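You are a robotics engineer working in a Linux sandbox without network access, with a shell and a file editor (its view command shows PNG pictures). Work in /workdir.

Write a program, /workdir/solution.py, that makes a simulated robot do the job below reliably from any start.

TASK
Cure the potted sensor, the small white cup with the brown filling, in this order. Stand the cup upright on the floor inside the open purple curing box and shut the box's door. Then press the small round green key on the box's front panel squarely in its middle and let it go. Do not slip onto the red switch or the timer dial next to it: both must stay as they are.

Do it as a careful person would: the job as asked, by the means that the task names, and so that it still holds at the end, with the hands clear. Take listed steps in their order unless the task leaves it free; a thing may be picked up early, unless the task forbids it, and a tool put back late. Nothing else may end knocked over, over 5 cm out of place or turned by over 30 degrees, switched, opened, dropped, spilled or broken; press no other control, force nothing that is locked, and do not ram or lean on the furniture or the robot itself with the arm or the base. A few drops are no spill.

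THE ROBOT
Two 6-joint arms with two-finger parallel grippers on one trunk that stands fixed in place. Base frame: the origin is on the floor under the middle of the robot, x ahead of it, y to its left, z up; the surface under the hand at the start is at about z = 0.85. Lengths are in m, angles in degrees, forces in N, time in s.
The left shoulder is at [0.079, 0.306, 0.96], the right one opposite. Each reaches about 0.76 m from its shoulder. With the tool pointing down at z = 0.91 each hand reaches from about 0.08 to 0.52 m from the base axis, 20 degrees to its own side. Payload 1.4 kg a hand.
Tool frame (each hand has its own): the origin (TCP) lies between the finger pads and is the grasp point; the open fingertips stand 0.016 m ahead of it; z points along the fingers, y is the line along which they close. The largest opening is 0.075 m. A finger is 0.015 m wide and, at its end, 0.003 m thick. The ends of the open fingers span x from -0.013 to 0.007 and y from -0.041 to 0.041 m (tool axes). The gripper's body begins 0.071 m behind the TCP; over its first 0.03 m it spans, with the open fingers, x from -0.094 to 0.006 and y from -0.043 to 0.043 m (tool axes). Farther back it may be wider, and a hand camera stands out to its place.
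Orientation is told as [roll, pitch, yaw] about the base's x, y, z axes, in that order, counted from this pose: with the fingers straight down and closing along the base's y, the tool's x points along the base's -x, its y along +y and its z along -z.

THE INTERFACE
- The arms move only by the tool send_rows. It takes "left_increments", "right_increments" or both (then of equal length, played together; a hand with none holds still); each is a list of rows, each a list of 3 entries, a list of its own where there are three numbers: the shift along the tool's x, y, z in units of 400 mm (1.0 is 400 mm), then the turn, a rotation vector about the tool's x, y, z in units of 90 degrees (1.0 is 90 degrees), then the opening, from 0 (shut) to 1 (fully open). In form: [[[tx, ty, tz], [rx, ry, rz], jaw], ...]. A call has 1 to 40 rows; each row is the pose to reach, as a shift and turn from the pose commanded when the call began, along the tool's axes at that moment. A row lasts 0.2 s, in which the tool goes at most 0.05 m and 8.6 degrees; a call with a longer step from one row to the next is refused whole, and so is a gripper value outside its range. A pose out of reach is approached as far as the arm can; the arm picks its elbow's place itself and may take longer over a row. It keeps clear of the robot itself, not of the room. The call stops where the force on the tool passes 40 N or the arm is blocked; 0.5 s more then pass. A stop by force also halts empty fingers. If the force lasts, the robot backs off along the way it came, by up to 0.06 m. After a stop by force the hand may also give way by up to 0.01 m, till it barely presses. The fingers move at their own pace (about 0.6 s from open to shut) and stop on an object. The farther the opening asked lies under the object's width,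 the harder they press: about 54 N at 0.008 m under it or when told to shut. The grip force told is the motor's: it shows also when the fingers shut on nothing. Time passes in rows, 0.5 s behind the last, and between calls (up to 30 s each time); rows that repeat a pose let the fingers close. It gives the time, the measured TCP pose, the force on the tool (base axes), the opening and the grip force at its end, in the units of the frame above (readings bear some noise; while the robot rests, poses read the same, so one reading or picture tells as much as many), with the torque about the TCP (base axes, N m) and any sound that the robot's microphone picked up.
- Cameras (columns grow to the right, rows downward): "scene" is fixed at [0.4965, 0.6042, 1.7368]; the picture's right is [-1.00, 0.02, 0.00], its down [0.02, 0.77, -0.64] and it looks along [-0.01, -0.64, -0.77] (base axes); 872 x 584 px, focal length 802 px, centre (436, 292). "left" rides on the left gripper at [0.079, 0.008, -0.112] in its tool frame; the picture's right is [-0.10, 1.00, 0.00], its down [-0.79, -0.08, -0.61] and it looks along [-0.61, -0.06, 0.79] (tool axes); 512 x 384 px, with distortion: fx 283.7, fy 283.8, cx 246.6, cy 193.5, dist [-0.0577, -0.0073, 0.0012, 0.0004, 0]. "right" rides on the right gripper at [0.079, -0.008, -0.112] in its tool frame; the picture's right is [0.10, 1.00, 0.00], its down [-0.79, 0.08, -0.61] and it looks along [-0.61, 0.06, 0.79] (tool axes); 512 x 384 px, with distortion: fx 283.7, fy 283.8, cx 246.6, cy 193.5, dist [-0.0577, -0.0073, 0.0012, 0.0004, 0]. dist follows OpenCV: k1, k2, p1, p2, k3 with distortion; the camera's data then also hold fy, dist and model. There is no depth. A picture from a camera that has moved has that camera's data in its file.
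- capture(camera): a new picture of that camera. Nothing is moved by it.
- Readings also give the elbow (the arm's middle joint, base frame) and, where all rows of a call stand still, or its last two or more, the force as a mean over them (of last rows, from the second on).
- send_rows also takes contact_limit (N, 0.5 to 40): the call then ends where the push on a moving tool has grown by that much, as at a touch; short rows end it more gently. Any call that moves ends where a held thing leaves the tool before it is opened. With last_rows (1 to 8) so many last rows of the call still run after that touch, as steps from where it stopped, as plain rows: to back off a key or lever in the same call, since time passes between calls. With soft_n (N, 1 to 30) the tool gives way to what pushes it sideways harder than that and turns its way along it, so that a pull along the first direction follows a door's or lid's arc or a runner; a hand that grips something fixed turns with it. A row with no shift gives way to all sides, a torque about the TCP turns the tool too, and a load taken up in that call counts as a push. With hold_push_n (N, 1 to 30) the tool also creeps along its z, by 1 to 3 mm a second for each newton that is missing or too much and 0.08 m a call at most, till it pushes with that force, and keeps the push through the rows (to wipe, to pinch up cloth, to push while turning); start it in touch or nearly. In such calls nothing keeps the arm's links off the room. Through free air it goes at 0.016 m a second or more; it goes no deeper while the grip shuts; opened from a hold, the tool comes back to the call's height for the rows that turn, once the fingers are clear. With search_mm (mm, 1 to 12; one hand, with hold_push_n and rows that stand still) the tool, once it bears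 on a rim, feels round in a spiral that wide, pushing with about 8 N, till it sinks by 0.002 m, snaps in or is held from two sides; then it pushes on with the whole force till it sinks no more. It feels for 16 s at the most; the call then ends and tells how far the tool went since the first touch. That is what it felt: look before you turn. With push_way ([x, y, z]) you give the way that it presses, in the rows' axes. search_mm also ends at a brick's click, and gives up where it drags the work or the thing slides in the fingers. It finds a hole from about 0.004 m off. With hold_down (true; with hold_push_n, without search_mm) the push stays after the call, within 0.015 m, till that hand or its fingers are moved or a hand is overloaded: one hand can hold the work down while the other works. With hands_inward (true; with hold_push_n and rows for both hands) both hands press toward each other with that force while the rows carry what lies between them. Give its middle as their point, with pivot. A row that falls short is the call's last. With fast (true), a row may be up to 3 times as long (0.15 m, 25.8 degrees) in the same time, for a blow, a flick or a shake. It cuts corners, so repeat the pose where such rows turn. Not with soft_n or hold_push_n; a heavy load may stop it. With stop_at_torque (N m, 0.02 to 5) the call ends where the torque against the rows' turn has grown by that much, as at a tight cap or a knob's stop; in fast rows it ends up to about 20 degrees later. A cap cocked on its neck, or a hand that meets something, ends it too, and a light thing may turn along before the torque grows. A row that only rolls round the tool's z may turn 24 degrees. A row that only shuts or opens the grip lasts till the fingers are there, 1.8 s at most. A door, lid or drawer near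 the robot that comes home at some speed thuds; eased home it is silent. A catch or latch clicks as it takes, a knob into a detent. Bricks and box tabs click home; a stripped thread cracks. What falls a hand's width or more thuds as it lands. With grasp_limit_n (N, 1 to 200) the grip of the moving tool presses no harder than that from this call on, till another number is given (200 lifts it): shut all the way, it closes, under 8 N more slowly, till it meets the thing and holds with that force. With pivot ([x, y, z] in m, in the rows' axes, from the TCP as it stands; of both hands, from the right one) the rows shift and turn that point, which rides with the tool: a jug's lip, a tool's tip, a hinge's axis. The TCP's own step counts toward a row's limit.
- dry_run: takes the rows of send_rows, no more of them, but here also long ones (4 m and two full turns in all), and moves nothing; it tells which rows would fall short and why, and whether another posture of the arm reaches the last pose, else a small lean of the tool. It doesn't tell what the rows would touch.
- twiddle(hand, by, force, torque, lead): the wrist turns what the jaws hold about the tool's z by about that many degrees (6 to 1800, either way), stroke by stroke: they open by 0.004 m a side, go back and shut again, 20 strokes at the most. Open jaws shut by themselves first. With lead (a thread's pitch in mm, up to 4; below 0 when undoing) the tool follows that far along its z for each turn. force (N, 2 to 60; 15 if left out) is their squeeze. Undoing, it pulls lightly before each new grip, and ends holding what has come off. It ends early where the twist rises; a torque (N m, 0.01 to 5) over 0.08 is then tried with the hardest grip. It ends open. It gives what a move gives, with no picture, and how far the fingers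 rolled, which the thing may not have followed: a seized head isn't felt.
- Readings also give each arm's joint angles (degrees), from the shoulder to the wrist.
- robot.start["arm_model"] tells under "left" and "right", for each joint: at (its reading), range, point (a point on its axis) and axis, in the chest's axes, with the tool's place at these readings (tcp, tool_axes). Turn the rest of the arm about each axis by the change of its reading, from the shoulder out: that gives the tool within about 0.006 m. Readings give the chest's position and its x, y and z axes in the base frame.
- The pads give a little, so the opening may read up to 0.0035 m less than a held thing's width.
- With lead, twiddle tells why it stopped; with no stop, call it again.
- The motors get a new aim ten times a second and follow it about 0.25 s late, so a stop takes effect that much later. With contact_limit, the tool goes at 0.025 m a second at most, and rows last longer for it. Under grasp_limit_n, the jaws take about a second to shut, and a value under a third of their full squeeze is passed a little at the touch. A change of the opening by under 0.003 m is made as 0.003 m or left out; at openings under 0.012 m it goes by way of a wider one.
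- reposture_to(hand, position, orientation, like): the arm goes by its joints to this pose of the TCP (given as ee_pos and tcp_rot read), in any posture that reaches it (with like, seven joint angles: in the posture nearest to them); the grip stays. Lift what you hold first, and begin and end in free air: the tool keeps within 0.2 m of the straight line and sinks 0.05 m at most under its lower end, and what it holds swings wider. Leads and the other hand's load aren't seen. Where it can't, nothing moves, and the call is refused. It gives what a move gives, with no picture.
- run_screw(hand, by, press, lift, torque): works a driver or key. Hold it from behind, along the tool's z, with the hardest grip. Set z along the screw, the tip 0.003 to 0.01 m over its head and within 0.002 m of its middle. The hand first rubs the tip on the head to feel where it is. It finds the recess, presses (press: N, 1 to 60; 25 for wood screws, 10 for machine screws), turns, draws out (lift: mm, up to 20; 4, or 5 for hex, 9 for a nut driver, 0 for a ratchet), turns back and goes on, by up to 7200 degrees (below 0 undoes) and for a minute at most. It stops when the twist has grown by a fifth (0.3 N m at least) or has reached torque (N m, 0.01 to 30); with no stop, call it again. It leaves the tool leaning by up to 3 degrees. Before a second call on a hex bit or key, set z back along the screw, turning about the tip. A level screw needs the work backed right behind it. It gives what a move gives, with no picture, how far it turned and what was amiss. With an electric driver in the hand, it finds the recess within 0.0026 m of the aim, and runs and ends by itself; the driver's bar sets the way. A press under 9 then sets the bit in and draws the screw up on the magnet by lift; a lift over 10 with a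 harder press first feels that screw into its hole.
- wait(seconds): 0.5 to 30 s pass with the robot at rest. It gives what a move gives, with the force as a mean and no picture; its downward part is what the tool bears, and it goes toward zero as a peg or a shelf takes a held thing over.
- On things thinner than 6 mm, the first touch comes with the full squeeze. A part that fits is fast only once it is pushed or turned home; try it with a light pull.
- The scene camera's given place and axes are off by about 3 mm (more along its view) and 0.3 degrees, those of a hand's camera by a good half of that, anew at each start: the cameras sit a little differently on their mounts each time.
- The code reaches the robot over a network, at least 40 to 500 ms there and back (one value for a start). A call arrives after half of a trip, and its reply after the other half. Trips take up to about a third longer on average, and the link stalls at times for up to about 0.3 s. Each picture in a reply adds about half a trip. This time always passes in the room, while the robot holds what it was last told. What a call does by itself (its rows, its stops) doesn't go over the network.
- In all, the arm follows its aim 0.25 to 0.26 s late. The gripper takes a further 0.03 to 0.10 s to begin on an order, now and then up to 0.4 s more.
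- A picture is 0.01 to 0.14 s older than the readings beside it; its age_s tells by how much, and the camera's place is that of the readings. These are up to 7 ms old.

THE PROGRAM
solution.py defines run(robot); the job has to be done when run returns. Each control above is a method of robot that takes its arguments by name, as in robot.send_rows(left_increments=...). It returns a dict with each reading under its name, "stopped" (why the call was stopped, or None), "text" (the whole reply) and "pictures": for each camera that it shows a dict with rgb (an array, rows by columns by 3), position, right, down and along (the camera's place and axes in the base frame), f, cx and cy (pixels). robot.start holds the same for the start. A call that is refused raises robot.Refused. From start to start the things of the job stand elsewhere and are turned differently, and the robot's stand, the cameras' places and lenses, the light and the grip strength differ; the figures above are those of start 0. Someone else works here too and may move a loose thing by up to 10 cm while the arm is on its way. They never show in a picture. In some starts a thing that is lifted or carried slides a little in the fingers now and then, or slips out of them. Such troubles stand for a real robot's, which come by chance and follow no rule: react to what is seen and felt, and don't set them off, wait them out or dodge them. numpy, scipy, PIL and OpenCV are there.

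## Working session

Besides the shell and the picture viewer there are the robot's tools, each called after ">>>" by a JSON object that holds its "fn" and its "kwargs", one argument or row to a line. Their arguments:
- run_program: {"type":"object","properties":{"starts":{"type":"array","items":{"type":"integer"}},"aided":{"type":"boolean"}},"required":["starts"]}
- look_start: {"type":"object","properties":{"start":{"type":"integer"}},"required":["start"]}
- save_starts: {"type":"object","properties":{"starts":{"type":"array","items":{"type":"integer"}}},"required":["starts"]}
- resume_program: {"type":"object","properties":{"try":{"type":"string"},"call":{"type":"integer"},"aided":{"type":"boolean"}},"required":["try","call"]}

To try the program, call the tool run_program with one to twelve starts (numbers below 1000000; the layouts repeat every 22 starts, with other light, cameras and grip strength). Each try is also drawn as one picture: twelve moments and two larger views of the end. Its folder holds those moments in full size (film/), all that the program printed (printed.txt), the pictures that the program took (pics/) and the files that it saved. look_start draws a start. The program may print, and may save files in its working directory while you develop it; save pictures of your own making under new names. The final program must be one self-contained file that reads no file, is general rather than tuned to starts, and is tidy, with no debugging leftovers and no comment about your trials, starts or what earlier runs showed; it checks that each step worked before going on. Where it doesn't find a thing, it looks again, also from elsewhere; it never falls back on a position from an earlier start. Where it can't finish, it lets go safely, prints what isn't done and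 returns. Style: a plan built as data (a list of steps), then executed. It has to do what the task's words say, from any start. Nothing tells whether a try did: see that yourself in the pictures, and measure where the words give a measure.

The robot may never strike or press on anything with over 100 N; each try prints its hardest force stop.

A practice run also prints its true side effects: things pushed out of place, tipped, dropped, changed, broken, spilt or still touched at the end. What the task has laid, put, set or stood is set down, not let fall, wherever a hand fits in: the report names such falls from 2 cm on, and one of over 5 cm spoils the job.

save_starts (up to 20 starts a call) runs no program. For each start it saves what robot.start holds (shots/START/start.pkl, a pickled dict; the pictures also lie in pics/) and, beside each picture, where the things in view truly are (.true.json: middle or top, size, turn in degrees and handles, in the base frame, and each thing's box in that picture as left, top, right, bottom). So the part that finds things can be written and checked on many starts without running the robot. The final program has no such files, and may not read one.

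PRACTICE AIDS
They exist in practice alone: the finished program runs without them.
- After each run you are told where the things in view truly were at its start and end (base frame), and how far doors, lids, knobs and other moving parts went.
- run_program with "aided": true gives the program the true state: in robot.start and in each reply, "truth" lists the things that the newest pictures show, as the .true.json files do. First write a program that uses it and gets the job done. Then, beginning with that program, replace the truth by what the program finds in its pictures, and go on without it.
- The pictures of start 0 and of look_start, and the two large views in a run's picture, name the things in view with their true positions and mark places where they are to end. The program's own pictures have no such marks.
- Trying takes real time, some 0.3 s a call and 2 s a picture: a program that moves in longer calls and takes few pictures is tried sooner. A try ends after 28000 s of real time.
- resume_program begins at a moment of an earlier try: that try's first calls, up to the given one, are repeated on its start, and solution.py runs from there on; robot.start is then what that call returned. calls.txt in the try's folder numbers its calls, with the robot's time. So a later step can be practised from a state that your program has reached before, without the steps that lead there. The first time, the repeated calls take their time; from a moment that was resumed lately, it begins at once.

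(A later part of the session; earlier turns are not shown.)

>>> {"fn": "run_program", "kwargs": {
  "starts": [1003,2010,3017,4024,5031,6038,7045,8052,9059,10066,11073,12080]
}}

```text
start 1003: the program ran to its end; ended at 166 s after 91 calls; force stops 0; side effects: none; picture: runs/020_start1003/film.png
truly, at the start (base frame, m): potted sensor cup middle [0.565, -0.27, 0.873], turned -45.0 degrees; curing box floor top [0.76, 0.018, 0.885], turned -90.0 degrees; curing box door middle [0.504, 0.143, 0.976], turned to 90.0 degrees (shut 0.0, open 110.0); curing box start key middle [0.63, -0.177, 0.912], slid to -0.0 (shut 0.0, open 0.003); curing box power switch middle [0.628, -0.13, 0.912], turned to 7.0 degrees (shut -7.0, open 7.0); curing box timer dial middle [0.619, -0.155, 0.978], turned to 20.0 degrees (shut -70.0, open 70.0); loaded board middle [0.48, 0.27, 0.851], turned -90.0 degrees; lacquered board middle [0.47, -0.2, 0.856], turned -90.0 degrees; reflow oven start key middle [0.568, 0.43, 1.03], slid to -0.0 (shut 0.0, open 0.003); reflow oven profile dial middle [0.557, 0.51, 1.015], turned to -70.0 degrees (shut -70.0, open 70.0); reflow oven drawer middle [0.621, 0.56, 0.909], slid to 0.0 (shut 0.0, open 0.23); vacuum chamber lid middle [0.718, -0.57, 0.97], turned to -0.0 degrees (shut 0.0, open 100.0)
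truly, at the end (base frame, m): curing box door middle [0.639, 0.022, 0.976], turned to 0.0 degrees (shut 0.0, open 110.0); curing box start key middle [0.63, -0.177, 0.912], slid to -0.0 (shut 0.0, open 0.003); curing box power switch middle [0.628, -0.13, 0.912], turned to 7.0 degrees (shut -7.0, open 7.0); curing box timer dial middle [0.619, -0.155, 0.978], turned to 20.0 degrees (shut -70.0, open 70.0); reflow oven profile dial middle [0.557, 0.51, 1.015], turned to -70.0 degrees (shut -70.0, open 70.0); reflow oven start key middle [0.568, 0.43, 1.03], slid to -0.0 (shut 0.0, open 0.003); loaded board middle [0.48, 0.27, 0.851], turned -90.0 degrees; lacquered board middle [0.47, -0.2, 0.856], turned -90.0 degrees; reflow oven drawer middle [0.621, 0.56, 0.909], slid to 0.0 (shut 0.0, open 0.23)
truly, parts that move: curing box door turns from 0 (shut) to 110 (open) degrees: 90 at the start, 0 to 90 on the way, 0 at the end; curing box start key slides from 0 (shut) to 3 (open) mm: -0 at the start, -0 to 3 on the way, -0 at the end; curing box power switch turns from -7 (shut) to 7 (open) degrees: 7 at the start, 7 to 7 on the way, 7 at the end; curing box timer dial turns from -70 (shut) to 70 (open) degrees: 20 at the start, 20 to 20 on the way, 20 at the end; reflow oven start key slides from 0 (shut) to 3 (open) mm: -0 at the start, -0 to -0 on the way, -0 at the end; reflow oven profile dial turns from -70 (shut) to 70 (open) degrees: -70 at the start, -70 to -70 on the way, -70 at the end; reflow oven drawer slides from 0 (shut) to 230 (open) mm: 0 at the start, 0 to 0 on the way, 0 at the end; vacuum chamber lid turns from 0 (shut) to 100 (open) degrees: -0 at the start, -0 to -0 on the way, -0 at the end
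The cup is in the shut box, and the start key was pressed.

start 2010: the program ran to its end; ended at 195 s after 99 calls; force stops 0; side effects: none; picture: runs/020_start2010/film.png
truly, at the start (base frame, m): potted sensor cup middle [0.623, -0.345, 0.873], turned -121.0 degrees; curing box floor top [0.76, 0.018, 0.885], turned -90.0 degrees; curing box door middle [0.504, 0.143, 0.976], turned to 90.0 degrees (shut 0.0, open 110.0); curing box start key middle [0.63, -0.177, 0.912], slid to -0.0 (shut 0.0, open 0.003); curing box power switch middle [0.628, -0.13, 0.912], turned to 7.0 degrees (shut -7.0, open 7.0); curing box timer dial middle [0.619, -0.155, 0.978], turned to 20.0 degrees (shut -70.0, open 70.0); loaded board middle [0.48, 0.27, 0.851], turned -90.0 degrees; lacquered board middle [0.47, -0.2, 0.856], turned -90.0 degrees; reflow oven start key middle [0.568, 0.43, 1.03], slid to -0.0 (shut 0.0, open 0.003); reflow oven profile dial middle [0.557, 0.51, 1.015], turned to -70.0 degrees (shut -70.0, open 70.0); reflow oven drawer middle [0.621, 0.56, 0.909], slid to 0.0 (shut 0.0, open 0.23); vacuum chamber lid middle [0.718, -0.57, 0.97], turned to -0.0 degrees (shut 0.0, open 100.0)
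truly, at the end (base frame, m): curing box door middle [0.639, 0.022, 0.976], turned to 0.0 degrees (shut 0.0, open 110.0); curing box start key middle [0.63, -0.177, 0.912], slid to -0.0 (shut 0.0, open 0.003); curing box power switch middle [0.628, -0.13, 0.912], turned to 7.0 degrees (shut -7.0, open 7.0); curing box timer dial middle [0.619, -0.155, 0.978], turned to 20.0 degrees (shut -70.0, open 70.0); reflow oven profile dial middle [0.557, 0.51, 1.015], turned to -70.0 degrees (shut -70.0, open 70.0); reflow oven start key middle [0.568, 0.43, 1.03], slid to -0.0 (shut 0.0, open 0.003); loaded board middle [0.48, 0.27, 0.851], turned -90.0 degrees; lacquered board middle [0.47, -0.2, 0.856], turned -90.0 degrees
truly, parts that move: curing box door turns from 0 (shut) to 110 (open) degrees: 90 at the start, 0 to 90 on the way, 0 at the end; curing box start key slides from 0 (shut) to 3 (open) mm: -0 at the start, -0 to 3 on the way, -0 at the end; curing box power switch turns from -7 (shut) to 7 (open) degrees: 7 at the start, 7 to 7 on the way, 7 at the end; curing box timer dial turns from -70 (shut) to 70 (open) degrees: 20 at the start, 20 to 20 on the way, 20 at the end; reflow oven start key slides from 0 (shut) to 3 (open) mm: -0 at the start, -0 to -0 on the way, -0 at the end; reflow oven profile dial turns from -70 (shut) to 70 (open) degrees: -70 at the start, -70 to -70 on the way, -70 at the end; reflow oven drawer slides from 0 (shut) to 230 (open) mm: 0 at the start, 0 to 0 on the way, 0 at the end; vacuum chamber lid turns from 0 (shut) to 100 (open) degrees: -0 at the start, -0 to -0 on the way, -0 at the end
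The cup is in the shut box, and the start key was pressed.

start 3017: the program ran to its end; ended at 199 s after 112 calls; force stops 0; side effects: none; picture: runs/020_start3017/film.png
truly, at the start (base frame, m): potted sensor cup middle [0.615, -0.335, 0.873], turned 120.0 degrees; curing box floor top [0.76, 0.018, 0.885], turned -90.0 degrees; curing box door middle [0.504, 0.143, 0.976], turned to 90.0 degrees (shut 0.0, open 110.0); curing box start key middle [0.63, -0.177, 0.912], slid to -0.0 (shut 0.0, open 0.003); curing box power switch middle [0.628, -0.13, 0.912], turned to 7.0 degrees (shut -7.0, open 7.0); curing box timer dial middle [0.619, -0.155, 0.978], turned to 20.0 degrees (shut -70.0, open 70.0); loaded board middle [0.48, 0.27, 0.851], turned -90.0 degrees; lacquered board middle [0.47, -0.2, 0.856], turned -90.0 degrees; reflow oven start key middle [0.568, 0.43, 1.03], slid to -0.0 (shut 0.0, open 0.003); reflow oven drawer middle [0.621, 0.56, 0.909], slid to 0.0 (shut 0.0, open 0.23); vacuum chamber lid middle [0.718, -0.57, 0.97], turned to -0.0 degrees (shut 0.0, open 100.0)
truly, at the end (base frame, m): curing box door middle [0.639, 0.022, 0.976], turned to 0.0 degrees (shut 0.0, open 110.0); curing box start key middle [0.63, -0.177, 0.912], slid to -0.0 (shut 0.0, open 0.003); curing box timer dial middle [0.619, -0.155, 0.978], turned to 20.0 degrees (shut -70.0, open 70.0); reflow oven start key middle [0.568, 0.43, 1.03], slid to -0.0 (shut 0.0, open 0.003); loaded board middle [0.48, 0.27, 0.851], turned -90.0 degrees; lacquered board middle [0.47, -0.2, 0.856], turned -90.0 degrees; reflow oven drawer middle [0.621, 0.56, 0.909], slid to 0.0 (shut 0.0, open 0.23)
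truly, parts that move: curing box door turns from 0 (shut) to 110 (open) degrees: 90 at the start, 0 to 90 on the way, 0 at the end; curing box start key slides from 0 (shut) to 3 (open) mm: -0 at the start, -0 to 3 on the way, -0 at the end; curing box power switch turns from -7 (shut) to 7 (open) degrees: 7 at the start, 7 to 7 on the way, 7 at the end; curing box timer dial turns from -70 (shut) to 70 (open) degrees: 20 at the start, 20 to 20 on the way, 20 at the end; reflow oven start key slides from 0 (shut) to 3 (open) mm: -0 at the start, -0 to -0 on the way, -0 at the end; reflow oven drawer slides from 0 (shut) to 230 (open) mm: 0 at the start, 0 to 0 on the way, 0 at the end; vacuum chamber lid turns from 0 (shut) to 100 (open) degrees: -0 at the start, -0 to -0 on the way, -0 at the end; reflow oven profile dial turns from -70 (shut) to 70 (open) degrees: -70 at the start, -70 to -70 on the way, -70 at the end
Trouble: the cup is not in front of the hand
The cup is in the shut box, and the start key was pressed.

start 4024: the program ran to its end; ended at 224 s after 115 calls; force stops 0; side effects: none; picture: runs/020_start4024/film.png
truly, at the start (base frame, m): potted sensor cup middle [0.528, -0.384, 0.873], turned -93.0 degrees; curing box door middle [0.504, 0.143, 0.976], turned to 90.0 degrees (shut 0.0, open 110.0); curing box start key middle [0.63, -0.177, 0.912], slid to -0.0 (shut 0.0, open 0.003); curing box power switch middle [0.628, -0.13, 0.912], turned to 7.0 degrees (shut -7.0, open 7.0); curing box timer dial middle [0.619, -0.155, 0.978], turned to 20.0 degrees (shut -70.0, open 70.0); loaded board middle [0.48, 0.27, 0.851], turned -90.0 degrees; vacuum chamber pump switch middle [0.586, -0.725, 0.91], turned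 to -7.0 degrees (shut -7.0, open 7.0); reflow oven drawer middle [0.621, 0.56, 0.909], slid to 0.0 (shut 0.0, open 0.23); lacquered board middle [0.47, -0.2, 0.856], turned -90.0 degrees; power boards drawer middle [0.638, -0.68, 0.665], slid to 0.0 (shut 0.0, open 0.425); vacuum chamber lid middle [0.718, -0.57, 0.97], turned to -0.0 degrees (shut 0.0, open 100.0)
truly, at the end (base frame, m): curing box door middle [0.639, 0.022, 0.976], turned to 0.0 degrees (shut 0.0, open 110.0); curing box start key middle [0.63, -0.177, 0.912], slid to -0.0 (shut 0.0, open 0.003); curing box power switch middle [0.628, -0.13, 0.912], turned to 7.0 degrees (shut -7.0, open 7.0); curing box timer dial middle [0.619, -0.155, 0.978], turned to 20.0 degrees (shut -70.0, open 70.0); loaded board middle [0.48, 0.27, 0.851], turned -90.0 degrees; lacquered board middle [0.47, -0.2, 0.856], turned -90.0 degrees
truly, parts that move: curing box door turns from 0 (shut) to 110 (open) degrees: 90 at the start, -0 to 90 on the way, 0 at the end; curing box start key slides from 0 (shut) to 3 (open) mm: -0 at the start, -0 to 3 on the way, -0 at the end; curing box power switch turns from -7 (shut) to 7 (open) degrees: 7 at the start, 7 to 7 on the way, 7 at the end; curing box timer dial turns from -70 (shut) to 70 (open) degrees: 20 at the start, 20 to 20 on the way, 20 at the end; vacuum chamber pump switch turns from -7 (shut) to 7 (open) degrees: -7 at the start, -7 to -7 on the way, -7 at the end; reflow oven drawer slides from 0 (shut) to 230 (open) mm: 0 at the start, 0 to 0 on the way, 0 at the end; power boards drawer slides from 0 (shut) to 425 (open) mm: 0 at the start, 0 to 0 on the way, 0 at the end; vacuum chamber lid turns from 0 (shut) to 100 (open) degrees: -0 at the start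, -0 to -0 on the way, -0 at the end
Trouble: the cup is not in the hand
The cup is in the shut box, and the start key was pressed.

start 5031: the program ran to its end; ended at 261 s after 116 calls; force stops 0; side effects: none; picture: runs/020_start5031/film.png
truly, at the start (base frame, m): potted sensor cup middle [0.517, -0.27, 0.873], turned 174.0 degrees; curing box floor top [0.76, 0.118, 0.885], turned -90.0 degrees; curing box door middle [0.504, 0.243, 0.976], turned to 90.0 degrees (shut 0.0, open 110.0); curing box start key middle [0.63, -0.077, 0.912], slid to -0.0 (shut 0.0, open 0.003); curing box power switch middle [0.628, -0.03, 0.912], turned to 7.0 degrees (shut -7.0, open 7.0); curing box timer dial middle [0.619, -0.055, 0.978], turned to 20.0 degrees (shut -70.0, open 70.0); loaded board middle [0.48, 0.37, 0.851], turned -90.0 degrees; vacuum chamber pump switch middle [0.586, -0.625, 0.91], turned to -7.0 degrees (shut -7.0, open 7.0); reflow oven start key middle [0.568, 0.53, 1.03], slid to -0.0 (shut 0.0, open 0.003); reflow oven profile dial middle [0.557, 0.61, 1.015], turned to -70.0 degrees (shut -70.0, open 70.0); reflow oven drawer middle [0.621, 0.66, 0.909], slid to 0.0 (shut 0.0, open 0.23); power boards drawer middle [0.638, -0.58, 0.665], slid to 0.0 (shut 0.0, open 0.425); vacuum chamber lid middle [0.718, -0.47, 0.97], turned to -0.0 degrees (shut 0.0, open 100.0); vacuum chamber middle [0.711, -0.565, 0.944], turned -90.0 degrees; lacquered board middle [0.47, -0.1, 0.856], turned -90.0 degrees
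truly, at the end (base frame, m): curing box door middle [0.639, 0.122, 0.976], turned to 0.0 degrees (shut 0.0, open 110.0); curing box start key middle [0.63, -0.077, 0.912], slid to -0.0 (shut 0.0, open 0.003); curing box power switch middle [0.628, -0.03, 0.912], turned to 7.0 degrees (shut -7.0, open 7.0); curing box timer dial middle [0.619, -0.055, 0.978], turned to 20.0 degrees (shut -70.0, open 70.0); loaded board middle [0.48, 0.37, 0.851], turned -90.0 degrees; reflow oven start key middle [0.568, 0.53, 1.03], slid to -0.0 (shut 0.0, open 0.003); reflow oven profile dial middle [0.557, 0.61, 1.015], turned to -70.0 degrees (shut -70.0, open 70.0); vacuum chamber pump switch middle [0.586, -0.625, 0.91], turned to -7.0 degrees (shut -7.0, open 7.0)
truly, parts that move: curing box door turns from 0 (shut) to 110 (open) degrees: 90 at the start, 0 to 90 on the way, 0 at the end; curing box start key slides from 0 (shut) to 3 (open) mm: -0 at the start, -0 to 3 on the way, -0 at the end; curing box power switch turns from -7 (shut) to 7 (open) degrees: 7 at the start, 7 to 7 on the way, 7 at the end; curing box timer dial turns from -70 (shut) to 70 (open) degrees: 20 at the start, 20 to 20 on the way, 20 at the end; vacuum chamber pump switch turns from -7 (shut) to 7 (open) degrees: -7 at the start, -7 to -7 on the way, -7 at the end; reflow oven start key slides from 0 (shut) to 3 (open) mm: -0 at the start, -0 to -0 on the way, -0 at the end; reflow oven profile dial turns from -70 (shut) to 70 (open) degrees: -70 at the start, -70 to -70 on the way, -70 at the end; reflow oven drawer slides from 0 (shut) to 230 (open) mm: 0 at the start, 0 to 0 on the way, 0 at the end
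Trouble: the cup is not in the hand
The cup is in the shut box, and the start key was pressed.

start 6038: the program ran to its end; ended at 210 s after 103 calls; force stops 0; side effects: none; picture: runs/020_start6038/film.png
truly, at the start (base frame, m): potted sensor cup middle [0.462, -0.449, 0.873], turned -67.0 degrees; curing box door middle [0.504, 0.143, 0.976], turned to 90.0 degrees (shut 0.0, open 110.0); curing box start key middle [0.63, -0.177, 0.912], slid to -0.0 (shut 0.0, open 0.003); curing box power switch middle [0.628, -0.13, 0.912], turned to 7.0 degrees (shut -7.0, open 7.0); curing box timer dial middle [0.619, -0.155, 0.978], turned to 20.0 degrees (shut -70.0, open 70.0); loaded board middle [0.48, 0.27, 0.851], turned -90.0 degrees; reflow oven profile dial middle [0.557, 0.51, 1.015], turned to -70.0 degrees (shut -70.0, open 70.0); vacuum chamber pump switch middle [0.586, -0.725, 0.91], turned to -7.0 degrees (shut -7.0, open 7.0); reflow oven drawer middle [0.621, 0.56, 0.909], slid to 0.0 (shut 0.0, open 0.23); lacquered board middle [0.47, -0.2, 0.856], turned -90.0 degrees; power boards drawer middle [0.638, -0.68, 0.665], slid to 0.0 (shut 0.0, open 0.425); vacuum chamber lid middle [0.718, -0.57, 0.97], turned to -0.0 degrees (shut 0.0, open 100.0)
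truly, at the end (base frame, m): curing box door middle [0.639, 0.022, 0.976], turned to 0.0 degrees (shut 0.0, open 110.0); curing box start key middle [0.63, -0.177, 0.912], slid to -0.0 (shut 0.0, open 0.003); curing box power switch middle [0.628, -0.13, 0.912], turned to 7.0 degrees (shut -7.0, open 7.0); curing box timer dial middle [0.619, -0.155, 0.978], turned to 20.0 degrees (shut -70.0, open 70.0); reflow oven profile dial middle [0.557, 0.51, 1.015], turned to -70.0 degrees (shut -70.0, open 70.0); loaded board middle [0.48, 0.27, 0.851], turned -90.0 degrees; lacquered board middle [0.47, -0.2, 0.856], turned -90.0 degrees; reflow oven drawer middle [0.621, 0.56, 0.909], slid to 0.0 (shut 0.0, open 0.23); reflow oven power switch middle [0.566, 0.725, 1.03], turned to -7.0 degrees (shut -7.0, open 7.0)
truly, parts that move: curing box door turns from 0 (shut) to 110 (open) degrees: 90 at the start, 0 to 90 on the way, 0 at the end; curing box start key slides from 0 (shut) to 3 (open) mm: -0 at the start, -0 to 3 on the way, -0 at the end; curing box power switch turns from -7 (shut) to 7 (open) degrees: 7 at the start, 7 to 7 on the way, 7 at the end; curing box timer dial turns from -70 (shut) to 70 (open) degrees: 20 at the start, 20 to 20 on the way, 20 at the end; reflow oven profile dial turns from -70 (shut) to 70 (open) degrees: -70 at the start, -70 to -70 on the way, -70 at the end; vacuum chamber pump switch turns from -7 (shut) to 7 (open) degrees: -7 at the start, -7 to -7 on the way, -7 at the end; reflow oven drawer slides from 0 (shut) to 230 (open) mm: 0 at the start, 0 to 0 on the way, 0 at the end; power boards drawer slides from 0 (shut) to 425 (open) mm: 0 at the start, 0 to 0 on the way, 0 at the end
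The cup is in the shut box, and the start key was pressed.

start 7045: the program ran to its end; ended at 192 s after 110 calls; force stops 0; side effects: none; picture: runs/020_start7045/film.png
truly, at the start (base frame, m): potted sensor cup middle [0.5, -0.3, 0.873], turned -70.0 degrees; curing box floor top [0.71, 0.068, 0.885], turned -90.0 degrees; curing box door middle [0.454, 0.193, 0.976], turned to 90.0 degrees (shut 0.0, open 110.0); curing box start key middle [0.58, -0.127, 0.912], slid to -0.0 (shut 0.0, open 0.003); curing box power switch middle [0.578, -0.08, 0.912], turned to 7.0 degrees (shut -7.0, open 7.0); curing box timer dial middle [0.569, -0.105, 0.978], turned to 20.0 degrees (shut -70.0, open 70.0); loaded board middle [0.43, 0.32, 0.851], turned -90.0 degrees; vacuum chamber pump switch middle [0.536, -0.675, 0.91], turned to -7.0 degrees (shut -7.0, open 7.0); reflow oven start key middle [0.518, 0.48, 1.03], slid to -0.0 (shut 0.0, open 0.003); reflow oven profile dial middle [0.507, 0.56, 1.015], turned to -70.0 degrees (shut -70.0, open 70.0); reflow oven drawer middle [0.571, 0.61, 0.909], slid to 0.0 (shut 0.0, open 0.23); power boards drawer middle [0.588, -0.63, 0.665], slid to 0.0 (shut 0.0, open 0.425); vacuum chamber lid middle [0.668, -0.52, 0.97], turned to -0.0 degrees (shut 0.0, open 100.0); vacuum chamber middle [0.661, -0.615, 0.944], turned -90.0 degrees; vacuum chamber vent valve middle [0.6, -0.75, 1.046], turned to 0.0 degrees (shut 0.0, open 90.0); lacquered board middle [0.42, -0.15, 0.856], turned -90.0 degrees
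truly, at the end (base frame, m): curing box door middle [0.589, 0.072, 0.976], turned to 0.0 degrees (shut 0.0, open 110.0); curing box start key middle [0.58, -0.127, 0.912], slid to -0.0 (shut 0.0, open 0.003); curing box power switch middle [0.578, -0.08, 0.912], turned to 7.0 degrees (shut -7.0, open 7.0); curing box timer dial middle [0.569, -0.105, 0.978], turned to 20.0 degrees (shut -70.0, open 70.0); reflow oven start key middle [0.518, 0.48, 1.03], slid to -0.0 (shut 0.0, open 0.003); loaded board middle [0.43, 0.32, 0.851], turned -90.0 degrees; reflow oven profile dial middle [0.507, 0.56, 1.015], turned to -70.0 degrees (shut -70.0, open 70.0); lacquered board middle [0.42, -0.15, 0.856], turned -90.0 degrees; reflow oven drawer middle [0.571, 0.61, 0.909], slid to 0.0 (shut 0.0, open 0.23); vacuum chamber pump switch middle [0.536, -0.675, 0.91], turned to -7.0 degrees (shut -7.0, open 7.0)
truly, parts that move: curing box door turns from 0 (shut) to 110 (open) degrees: 90 at the start, 0 to 90 on the way, 0 at the end; curing box start key slides from 0 (shut) to 3 (open) mm: -0 at the start, -0 to 3 on the way, -0 at the end; curing box power switch turns from -7 (shut) to 7 (open) degrees: 7 at the start, 7 to 7 on the way, 7 at the end; curing box timer dial turns from -70 (shut) to 70 (open) degrees: 20 at the start, 20 to 20 on the way, 20 at the end; vacuum chamber pump switch turns from -7 (shut) to 7 (open) degrees: -7 at the start, -7 to -7 on the way, -7 at the end; reflow oven start key slides from 0 (shut) to 3 (open) mm: -0 at the start, -0 to -0 on the way, -0 at the end; reflow oven profile dial turns from -70 (shut) to 70 (open) degrees: -70 at the start, -70 to -70 on the way, -70 at the end; reflow oven drawer slides from 0 (shut) to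 230 (open) mm: 0 at the start, 0 to 0 on the way, 0 at the end
Trouble: the cup is not in the hand
The cup is in the shut box, and the start key was pressed.

start 8052: the program ran to its end; ended at 185 s after 100 calls; force stops 0; side effects: none; picture: runs/020_start8052/film.png
truly, at the start (base frame, m): potted sensor cup middle [0.587, -0.198, 0.873], turned 60.0 degrees; curing box floor top [0.76, 0.118, 0.885], turned -90.0 degrees; curing box door middle [0.504, 0.243, 0.976], turned to 90.0 degrees (shut 0.0, open 110.0); curing box start key middle [0.63, -0.077, 0.912], slid to -0.0 (shut 0.0, open 0.003); curing box power switch middle [0.628, -0.03, 0.912], turned to 7.0 degrees (shut -7.0, open 7.0); curing box timer dial middle [0.619, -0.055, 0.978], turned to 20.0 degrees (shut -70.0, open 70.0); loaded board middle [0.48, 0.37, 0.851], turned -90.0 degrees; lacquered board middle [0.47, -0.1, 0.856], turned -90.0 degrees; reflow oven start key middle [0.568, 0.53, 1.03], slid to -0.0 (shut 0.0, open 0.003); reflow oven profile dial middle [0.557, 0.61, 1.015], turned to -70.0 degrees (shut -70.0, open 70.0); reflow oven drawer middle [0.621, 0.66, 0.909], slid to 0.0 (shut 0.0, open 0.23); power boards drawer middle [0.638, -0.58, 0.665], slid to 0.0 (shut 0.0, open 0.425)
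truly, at the end (base frame, m): curing box door middle [0.639, 0.122, 0.976], turned to 0.0 degrees (shut 0.0, open 110.0); curing box start key middle [0.63, -0.077, 0.912], slid to -0.0 (shut 0.0, open 0.003); curing box power switch middle [0.628, -0.03, 0.912], turned to 7.0 degrees (shut -7.0, open 7.0); curing box timer dial middle [0.619, -0.055, 0.978], turned to 20.0 degrees (shut -70.0, open 70.0); loaded board middle [0.48, 0.37, 0.851], turned -90.0 degrees; reflow oven start key middle [0.568, 0.53, 1.03], slid to -0.0 (shut 0.0, open 0.003); reflow oven profile dial middle [0.557, 0.61, 1.015], turned to -70.0 degrees (shut -70.0, open 70.0); vacuum chamber pump switch middle [0.586, -0.625, 0.91], turned to -7.0 degrees (shut -7.0, open 7.0)
truly, parts that move: curing box door turns from 0 (shut) to 110 (open) degrees: 90 at the start, 0 to 90 on the way, 0 at the end; curing box start key slides from 0 (shut) to 3 (open) mm: -0 at the start, -0 to 3 on the way, -0 at the end; curing box power switch turns from -7 (shut) to 7 (open) degrees: 7 at the start, 7 to 7 on the way, 7 at the end; curing box timer dial turns from -70 (shut) to 70 (open) degrees: 20 at the start, 20 to 20 on the way, 20 at the end; reflow oven start key slides from 0 (shut) to 3 (open) mm: -0 at the start, -0 to -0 on the way, -0 at the end; reflow oven profile dial turns from -70 (shut) to 70 (open) degrees: -70 at the start, -70 to -70 on the way, -70 at the end; reflow oven drawer slides from 0 (shut) to 230 (open) mm: 0 at the start, 0 to 0 on the way, 0 at the end; power boards drawer slides from 0 (shut) to 425 (open) mm: 0 at the start, 0 to 0 on the way, 0 at the end
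The cup is in the shut box, and the start key was pressed.

start 9059: the program ran to its end; ended at 179 s after 95 calls; force stops 0; side effects: none; picture: runs/020_start9059/film.png
truly, at the start (base frame, m): potted sensor cup middle [0.44, -0.453, 0.873], turned 118.0 degrees; curing box door middle [0.504, 0.143, 0.976], turned to 90.0 degrees (shut 0.0, open 110.0); curing box start key middle [0.63, -0.177, 0.912], slid to -0.0 (shut 0.0, open 0.003); curing box power switch middle [0.628, -0.13, 0.912], turned to 7.0 degrees (shut -7.0, open 7.0); curing box timer dial middle [0.619, -0.155, 0.978], turned to 20.0 degrees (shut -70.0, open 70.0); loaded board middle [0.48, 0.27, 0.851], turned -90.0 degrees; vacuum chamber pump switch middle [0.586, -0.725, 0.91], turned to -7.0 degrees (shut -7.0, open 7.0); reflow oven drawer middle [0.621, 0.56, 0.909], slid to 0.0 (shut 0.0, open 0.23); lacquered board middle [0.47, -0.2, 0.856], turned -90.0 degrees; power boards drawer middle [0.638, -0.68, 0.665], slid to 0.0 (shut 0.0, open 0.425); vacuum chamber lid middle [0.718, -0.57, 0.97], turned to -0.0 degrees (shut 0.0, open 100.0)
truly, at the end (base frame, m): curing box door middle [0.639, 0.022, 0.976], turned to 0.0 degrees (shut 0.0, open 110.0); curing box start key middle [0.63, -0.177, 0.912], slid to -0.0 (shut 0.0, open 0.003); curing box power switch middle [0.628, -0.13, 0.912], turned to 7.0 degrees (shut -7.0, open 7.0); curing box timer dial middle [0.619, -0.155, 0.978], turned to 20.0 degrees (shut -70.0, open 70.0); lacquered board middle [0.47, -0.2, 0.856], turned -90.0 degrees
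truly, parts that move: curing box door turns from 0 (shut) to 110 (open) degrees: 90 at the start, 0 to 90 on the way, 0 at the end; curing box start key slides from 0 (shut) to 3 (open) mm: -0 at the start, -0 to 3 on the way, -0 at the end; curing box power switch turns from -7 (shut) to 7 (open) degrees: 7 at the start, 7 to 7 on the way, 7 at the end; curing box timer dial turns from -70 (shut) to 70 (open) degrees: 20 at the start, 20 to 20 on the way, 20 at the end; vacuum chamber pump switch turns from -7 (shut) to 7 (open) degrees: -7 at the start, -7 to -7 on the way, -7 at the end; reflow oven drawer slides from 0 (shut) to 230 (open) mm: 0 at the start, 0 to 0 on the way, 0 at the end; power boards drawer slides from 0 (shut) to 425 (open) mm: 0 at the start, 0 to 0 on the way, 0 at the end; vacuum chamber lid turns from 0 (shut) to 100 (open) degrees: -0 at the start, -0 to -0 on the way, -0 at the end
The cup is in the shut box, and the start key was pressed.

start 10066: the program ran to its end; ended at 175 s after 94 calls; force stops 0; side effects: none; picture: runs/020_start10066/film.png
truly, at the start (base frame, m): potted sensor cup middle [0.573, -0.296, 0.873], turned -27.0 degrees; curing box floor top [0.76, 0.018, 0.885], turned -90.0 degrees; curing box door middle [0.504, 0.143, 0.976], turned to 90.0 degrees (shut 0.0, open 110.0); curing box start key middle [0.63, -0.177, 0.912], slid to -0.0 (shut 0.0, open 0.003); curing box power switch middle [0.628, -0.13, 0.912], turned to 7.0 degrees (shut -7.0, open 7.0); curing box timer dial middle [0.619, -0.155, 0.978], turned to 20.0 degrees (shut -70.0, open 70.0); loaded board middle [0.48, 0.27, 0.851], turned -90.0 degrees; lacquered board middle [0.47, -0.2, 0.856], turned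 -90.0 degrees; reflow oven start key middle [0.568, 0.43, 1.03], slid to -0.0 (shut 0.0, open 0.003); reflow oven profile dial middle [0.557, 0.51, 1.015], turned to -70.0 degrees (shut -70.0, open 70.0); reflow oven drawer middle [0.621, 0.56, 0.909], slid to 0.0 (shut 0.0, open 0.23); vacuum chamber lid middle [0.718, -0.57, 0.97], turned to -0.0 degrees (shut 0.0, open 100.0)
truly, at the end (base frame, m): curing box door middle [0.639, 0.022, 0.976], turned to 0.0 degrees (shut 0.0, open 110.0); curing box start key middle [0.63, -0.177, 0.912], slid to -0.0 (shut 0.0, open 0.003); curing box power switch middle [0.628, -0.13, 0.912], turned to 7.0 degrees (shut -7.0, open 7.0); curing box timer dial middle [0.619, -0.155, 0.978], turned to 20.0 degrees (shut -70.0, open 70.0); reflow oven profile dial middle [0.557, 0.51, 1.015], turned to -70.0 degrees (shut -70.0, open 70.0); reflow oven start key middle [0.568, 0.43, 1.03], slid to -0.0 (shut 0.0, open 0.003); loaded board middle [0.48, 0.27, 0.851], turned -90.0 degrees; lacquered board middle [0.47, -0.2, 0.856], turned -90.0 degrees; reflow oven drawer middle [0.621, 0.56, 0.909], slid to 0.0 (shut 0.0, open 0.23)
truly, parts that move: curing box door turns from 0 (shut) to 110 (open) degrees: 90 at the start, 0 to 90 on the way, 0 at the end; curing box start key slides from 0 (shut) to 3 (open) mm: -0 at the start, -0 to 2.7 on the way, -0 at the end; curing box power switch turns from -7 (shut) to 7 (open) degrees: 7 at the start, 7 to 7 on the way, 7 at the end; curing box timer dial turns from -70 (shut) to 70 (open) degrees: 20 at the start, 20 to 20 on the way, 20 at the end; reflow oven start key slides from 0 (shut) to 3 (open) mm: -0 at the start, -0 to -0 on the way, -0 at the end; reflow oven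 profile dial turns from -70 (shut) to 70 (open) degrees: -70 at the start, -70 to -70 on the way, -70 at the end; reflow oven drawer slides from 0 (shut) to 230 (open) mm: 0 at the start, 0 to 0 on the way, 0 at the end; vacuum chamber lid turns from 0 (shut) to 100 (open) degrees: -0 at the start, -0 to -0 on the way, -0 at the end
The cup is in the shut box, and the start key was pressed.

start 11073: the program ran to its end; ended at 186 s after 94 calls; force stops 0; side effects: none; picture: runs/020_start11073/film.png
truly, at the start (base frame, m): potted sensor cup middle [0.465, -0.334, 0.873], turned 134.0 degrees; curing box door middle [0.504, 0.143, 0.976], turned to 90.0 degrees (shut 0.0, open 110.0); curing box start key middle [0.63, -0.177, 0.912], slid to -0.0 (shut 0.0, open 0.003); curing box power switch middle [0.628, -0.13, 0.912], turned to 7.0 degrees (shut -7.0, open 7.0); curing box timer dial middle [0.619, -0.155, 0.978], turned to 20.0 degrees (shut -70.0, open 70.0); loaded board middle [0.48, 0.27, 0.851], turned -90.0 degrees; reflow oven start key middle [0.568, 0.43, 1.03], slid to -0.0 (shut 0.0, open 0.003); vacuum chamber pump switch middle [0.586, -0.725, 0.91], turned to -7.0 degrees (shut -7.0, open 7.0); reflow oven drawer middle [0.621, 0.56, 0.909], slid to 0.0 (shut 0.0, open 0.23); lacquered board middle [0.47, -0.2, 0.856], turned -90.0 degrees; power boards drawer middle [0.638, -0.68, 0.665], slid to 0.0 (shut 0.0, open 0.425); vacuum chamber lid middle [0.718, -0.57, 0.97], turned to -0.0 degrees (shut 0.0, open 100.0)
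truly, at the end (base frame, m): curing box door middle [0.639, 0.022, 0.976], turned to 0.0 degrees (shut 0.0, open 110.0); curing box start key middle [0.63, -0.177, 0.912], slid to -0.0 (shut 0.0, open 0.003); curing box power switch middle [0.628, -0.13, 0.912], turned to 7.0 degrees (shut -7.0, open 7.0); curing box timer dial middle [0.619, -0.155, 0.978], turned to 20.0 degrees (shut -70.0, open 70.0); reflow oven start key middle [0.568, 0.43, 1.03], slid to -0.0 (shut 0.0, open 0.003); loaded board middle [0.48, 0.27, 0.851], turned -90.0 degrees; lacquered board middle [0.47, -0.2, 0.856], turned -90.0 degrees; reflow oven drawer middle [0.621, 0.56, 0.909], slid to 0.0 (shut 0.0, open 0.23)
truly, parts that move: curing box door turns from 0 (shut) to 110 (open) degrees: 90 at the start, 0 to 90 on the way, 0 at the end; curing box start key slides from 0 (shut) to 3 (open) mm: -0 at the start, -0 to 3 on the way, -0 at the end; curing box power switch turns from -7 (shut) to 7 (open) degrees: 7 at the start, 7 to 7 on the way, 7 at the end; curing box timer dial turns from -70 (shut) to 70 (open) degrees: 20 at the start, 20 to 20 on the way, 20 at the end; reflow oven start key slides from 0 (shut) to 3 (open) mm: -0 at the start, -0 to -0 on the way, -0 at the end; vacuum chamber pump switch turns from -7 (shut) to 7 (open) degrees: -7 at the start, -7 to -7 on the way, -7 at the end; reflow oven drawer slides from 0 (shut) to 230 (open) mm: 0 at the start, 0 to 0 on the way, 0 at the end; power boards drawer slides from 0 (shut) to 425 (open) mm: 0 at the start, 0 to 0 on the way, 0 at the end
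The cup is in the shut box, and the start key was pressed.

start 12080: the program ran to its end; ended at 171 s after 96 calls; force stops 0; side effects: none; picture: runs/020_start12080/film.png
truly, at the start (base frame, m): potted sensor cup middle [0.477, -0.367, 0.873], turned 116.0 degrees; curing box door middle [0.504, 0.143, 0.976], turned to 90.0 degrees (shut 0.0, open 110.0); curing box start key middle [0.63, -0.177, 0.912], slid to -0.0 (shut 0.0, open 0.003); curing box power switch middle [0.628, -0.13, 0.912], turned to 7.0 degrees (shut -7.0, open 7.0); curing box timer dial middle [0.619, -0.155, 0.978], turned to 20.0 degrees (shut -70.0, open 70.0); loaded board middle [0.48, 0.27, 0.851], turned -90.0 degrees; vacuum chamber pump switch middle [0.586, -0.725, 0.91], turned to -7.0 degrees (shut -7.0, open 7.0); reflow oven drawer middle [0.621, 0.56, 0.909], slid to 0.0 (shut 0.0, open 0.23); lacquered board middle [0.47, -0.2, 0.856], turned -90.0 degrees; power boards drawer middle [0.638, -0.68, 0.665], slid to 0.0 (shut 0.0, open 0.425); vacuum chamber lid middle [0.718, -0.57, 0.97], turned to -0.0 degrees (shut 0.0, open 100.0)
truly, at the end (base frame, m): curing box door middle [0.639, 0.022, 0.976], turned to 0.0 degrees (shut 0.0, open 110.0); curing box start key middle [0.63, -0.177, 0.912], slid to -0.0 (shut 0.0, open 0.003); curing box power switch middle [0.628, -0.13, 0.912], turned to 7.0 degrees (shut -7.0, open 7.0); curing box timer dial middle [0.619, -0.155, 0.978], turned to 20.0 degrees (shut -70.0, open 70.0); loaded board middle [0.48, 0.27, 0.851], turned -90.0 degrees; lacquered board middle [0.47, -0.2, 0.856], turned -90.0 degrees
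truly, parts that move: curing box door turns from 0 (shut) to 110 (open) degrees: 90 at the start, 0 to 90 on the way, 0 at the end; curing box start key slides from 0 (shut) to 3 (open) mm: -0 at the start, -0 to 3 on the way, -0 at the end; curing box power switch turns from -7 (shut) to 7 (open) degrees: 7 at the start, 7 to 7 on the way, 7 at the end; curing box timer dial turns from -70 (shut) to 70 (open) degrees: 20 at the start, 20 to 20 on the way, 20 at the end; vacuum chamber pump switch turns from -7 (shut) to 7 (open) degrees: -7 at the start, -7 to -7 on the way, -7 at the end; reflow oven drawer slides from 0 (shut) to 230 (open) mm: 0 at the start, 0 to 0 on the way, 0 at the end; power boards drawer slides from 0 (shut) to 425 (open) mm: 0 at the start, 0 to 0 on the way, 0 at the end; vacuum chamber lid turns from 0 (shut) to 100 (open) degrees: -0 at the start, -0 to -0 on the way, -0 at the end
The cup is in the shut box, and the start key was pressed.
```

```bash
cd /workdir; ls runs/020_start4024/pics | grep png | tr '\n' ' '; ls runs/020_start4024 runs/020_start4024/film | tr '\n' ' '; cat > chk.py <<'EOF'
import sys, glob, os, cv2, numpy as np
run, starts = sys.argv[1], sys.argv[2:]
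def load(p): return (255 * (cv2.imread(p) / 255) ** 0.7).astype(np.uint8)
A, B = [], []
for s in starts:
    P = sorted(glob.glob(f'runs/{run}_start{s}/pics/*.png'))
    last_scene = max(i for i, p in enumerate(P) if 'scene' in p)
    hands = [p for p in P[:last_scene] if 'scene' not in p]
    a = cv2.resize(load(hands[-2])[::-1, ::-1], (320, 240)); b = cv2.resize(load(P[last_scene + 1])[::-1, ::-1], (320, 240))
    for im, L in ((a, A), (b, B)):
        im = np.ascontiguousarray(im); cv2.putText(im, s, (5, 20), 0, 0.6, (0, 255, 255), 2); L.append(im)
def grid(L, n=4):
    L = L + [L[0] * 0] * (-len(L) % n)
    return np.vstack([np.hstack(L[i:i + n]) for i in range(0, len(L), n)])
cv2.imwrite('v/a.png', grid(A)); cv2.imwrite('v/b.png', grid(B))
EOF
python3 chk.py 020 1003 2010 3017 4024 5031 6038 7045 8052 9059 10066 11073 12080
```

```text
000_left.png 000_right.png 000_scene.png 002_right.png 005_right.png 007_left.png 010_left.png 011_scene.png 018_scene.png 019_scene.png 023_right.png 024_right.png 026_right.png 030_right.png 041_scene.png 043_right.png 046_right.png 048_right.png 055_right.png 057_right.png 060_right.png 062_right.png 072_right.png 078_right.png 086_right.png 091_right.png 097_right.png 107_right.png 112_left.png 119_scene.png 123_right.png 125_right.png 127_right.png 129_right.png 132_right.png 134_right.png 140_right.png runs/020_start4024: calls.txt film film.png pics printed.txt solution.py  runs/020_start4024/film: 00_0s.png 01_19s.png 02_30s.png 03_47s.png 04_66s.png 05_78s.png 06_94s.png 07_113s.png 08_135s.png 09_163s.png 10_194s.png 11_224s.png 
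```

View /workdir/v/a.png

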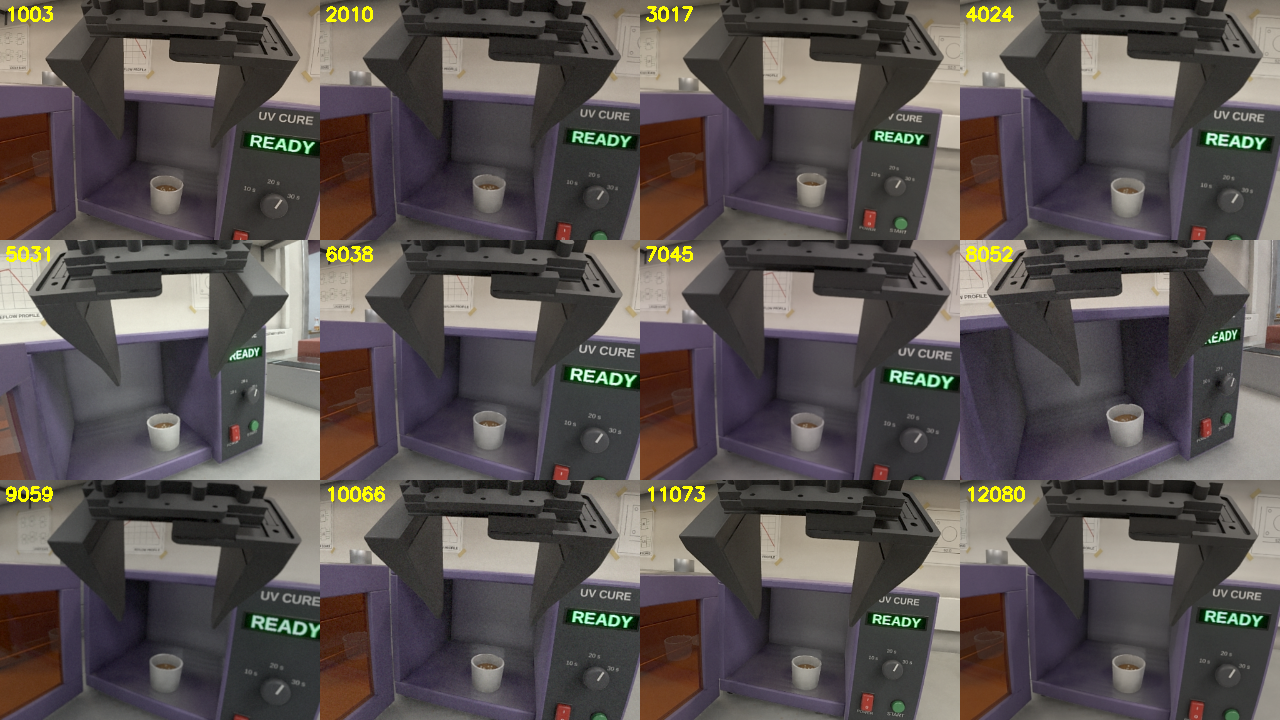

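View /workdir/v/b.png

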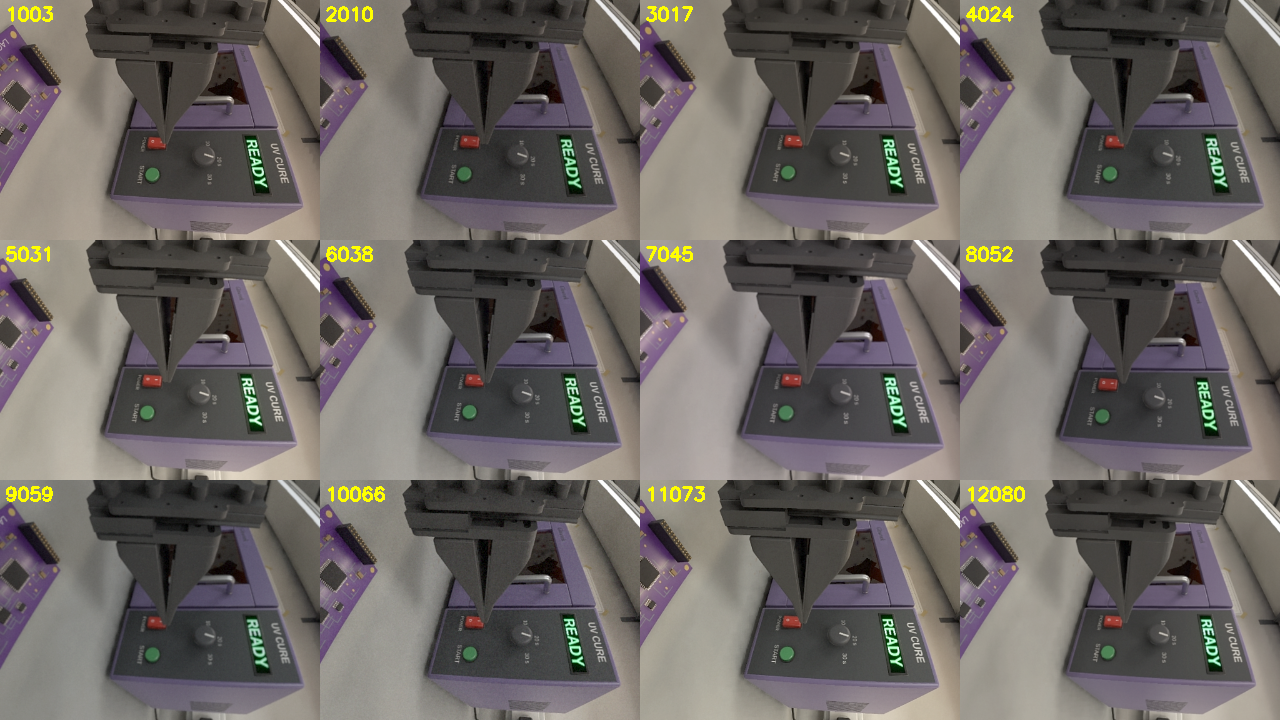

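```bash
cd /workdir; cat > chk2.py <<'EOF'
import sys, glob, os, cv2, numpy as np
run, starts = sys.argv[1], sys.argv[2:]
def load(p): return (255 * (cv2.imread(p) / 255) ** 0.7).astype(np.uint8)
A = []
for s in starts:
    P = sorted(glob.glob(f'runs/{run}_start{s}/pics/*.png'))
    a = cv2.resize(np.rot90(load(P[-1])[20:260, :400], -1), (144, 240)); b = cv2.resize(load(P[-2])[100:210, 215:295], (176, 240), interpolation=cv2.INTER_CUBIC)
    im = np.hstack([a, b]); cv2.putText(im, s, (150, 20), 0, 0.6, (0, 255, 255), 2); A.append(im)
A += [A[0] * 0] * (-len(A) % 4)
cv2.imwrite('v/a.png', np.vstack([np.hstack(A[i:i + 4]) for i in range(0, len(A), 4)]))
EOF
python3 chk2.py 020 1003 2010 3017 4024 5031 6038 7045 8052 9059 10066 11073 12080
cat > chk3.py <<'EOF'
import sys, glob, os, cv2, numpy as np
run, starts = sys.argv[1], sys.argv[2:]
def load(p): return (255 * (cv2.imread(p) / 255) ** 0.7).astype(np.uint8)
rows = []
for s in starts:
    P = sorted(glob.glob(f'runs/{run}_start{s}/pics/*.png'))
    sc = [i for i, p in enumerate(P) if 'scene' in p]
    k = sc[-2]; print(s, [os.path.basename(P[i]) for i in sc], os.path.basename(P[k - 1]))
    ims = [load(P[sc[-3]])[60:400, 300:800], load(P[k - 1])[::-1, ::-1], load(P[k])[60:400, 300:800], load(P[k + 1])[::-1, ::-1]]
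    row = np.hstack([cv2.resize(i, (320, 230)) for i in ims]); cv2.putText(row, s, (5, 20), 0, 0.6, (0, 255, 255), 2); rows.append(row)
cv2.imwrite('v/b.png', np.vstack(rows))
EOF
python3 chk3.py 020 3017 4024 5031 7045
```

```text
3017 ['000_scene.png', '011_scene.png', '017_scene.png', '018_scene.png', '030_scene.png', '112_scene.png'] 029_right.png
4024 ['000_scene.png', '011_scene.png', '018_scene.png', '019_scene.png', '041_scene.png', '119_scene.png'] 030_right.png
5031 ['000_scene.png', '011_scene.png', '018_scene.png', '019_scene.png', '040_scene.png', '121_scene.png'] 030_right.png
7045 ['000_scene.png', '011_scene.png', '017_scene.png', '018_scene.png', '038_scene.png', '110_scene.png'] 029_right.png
```

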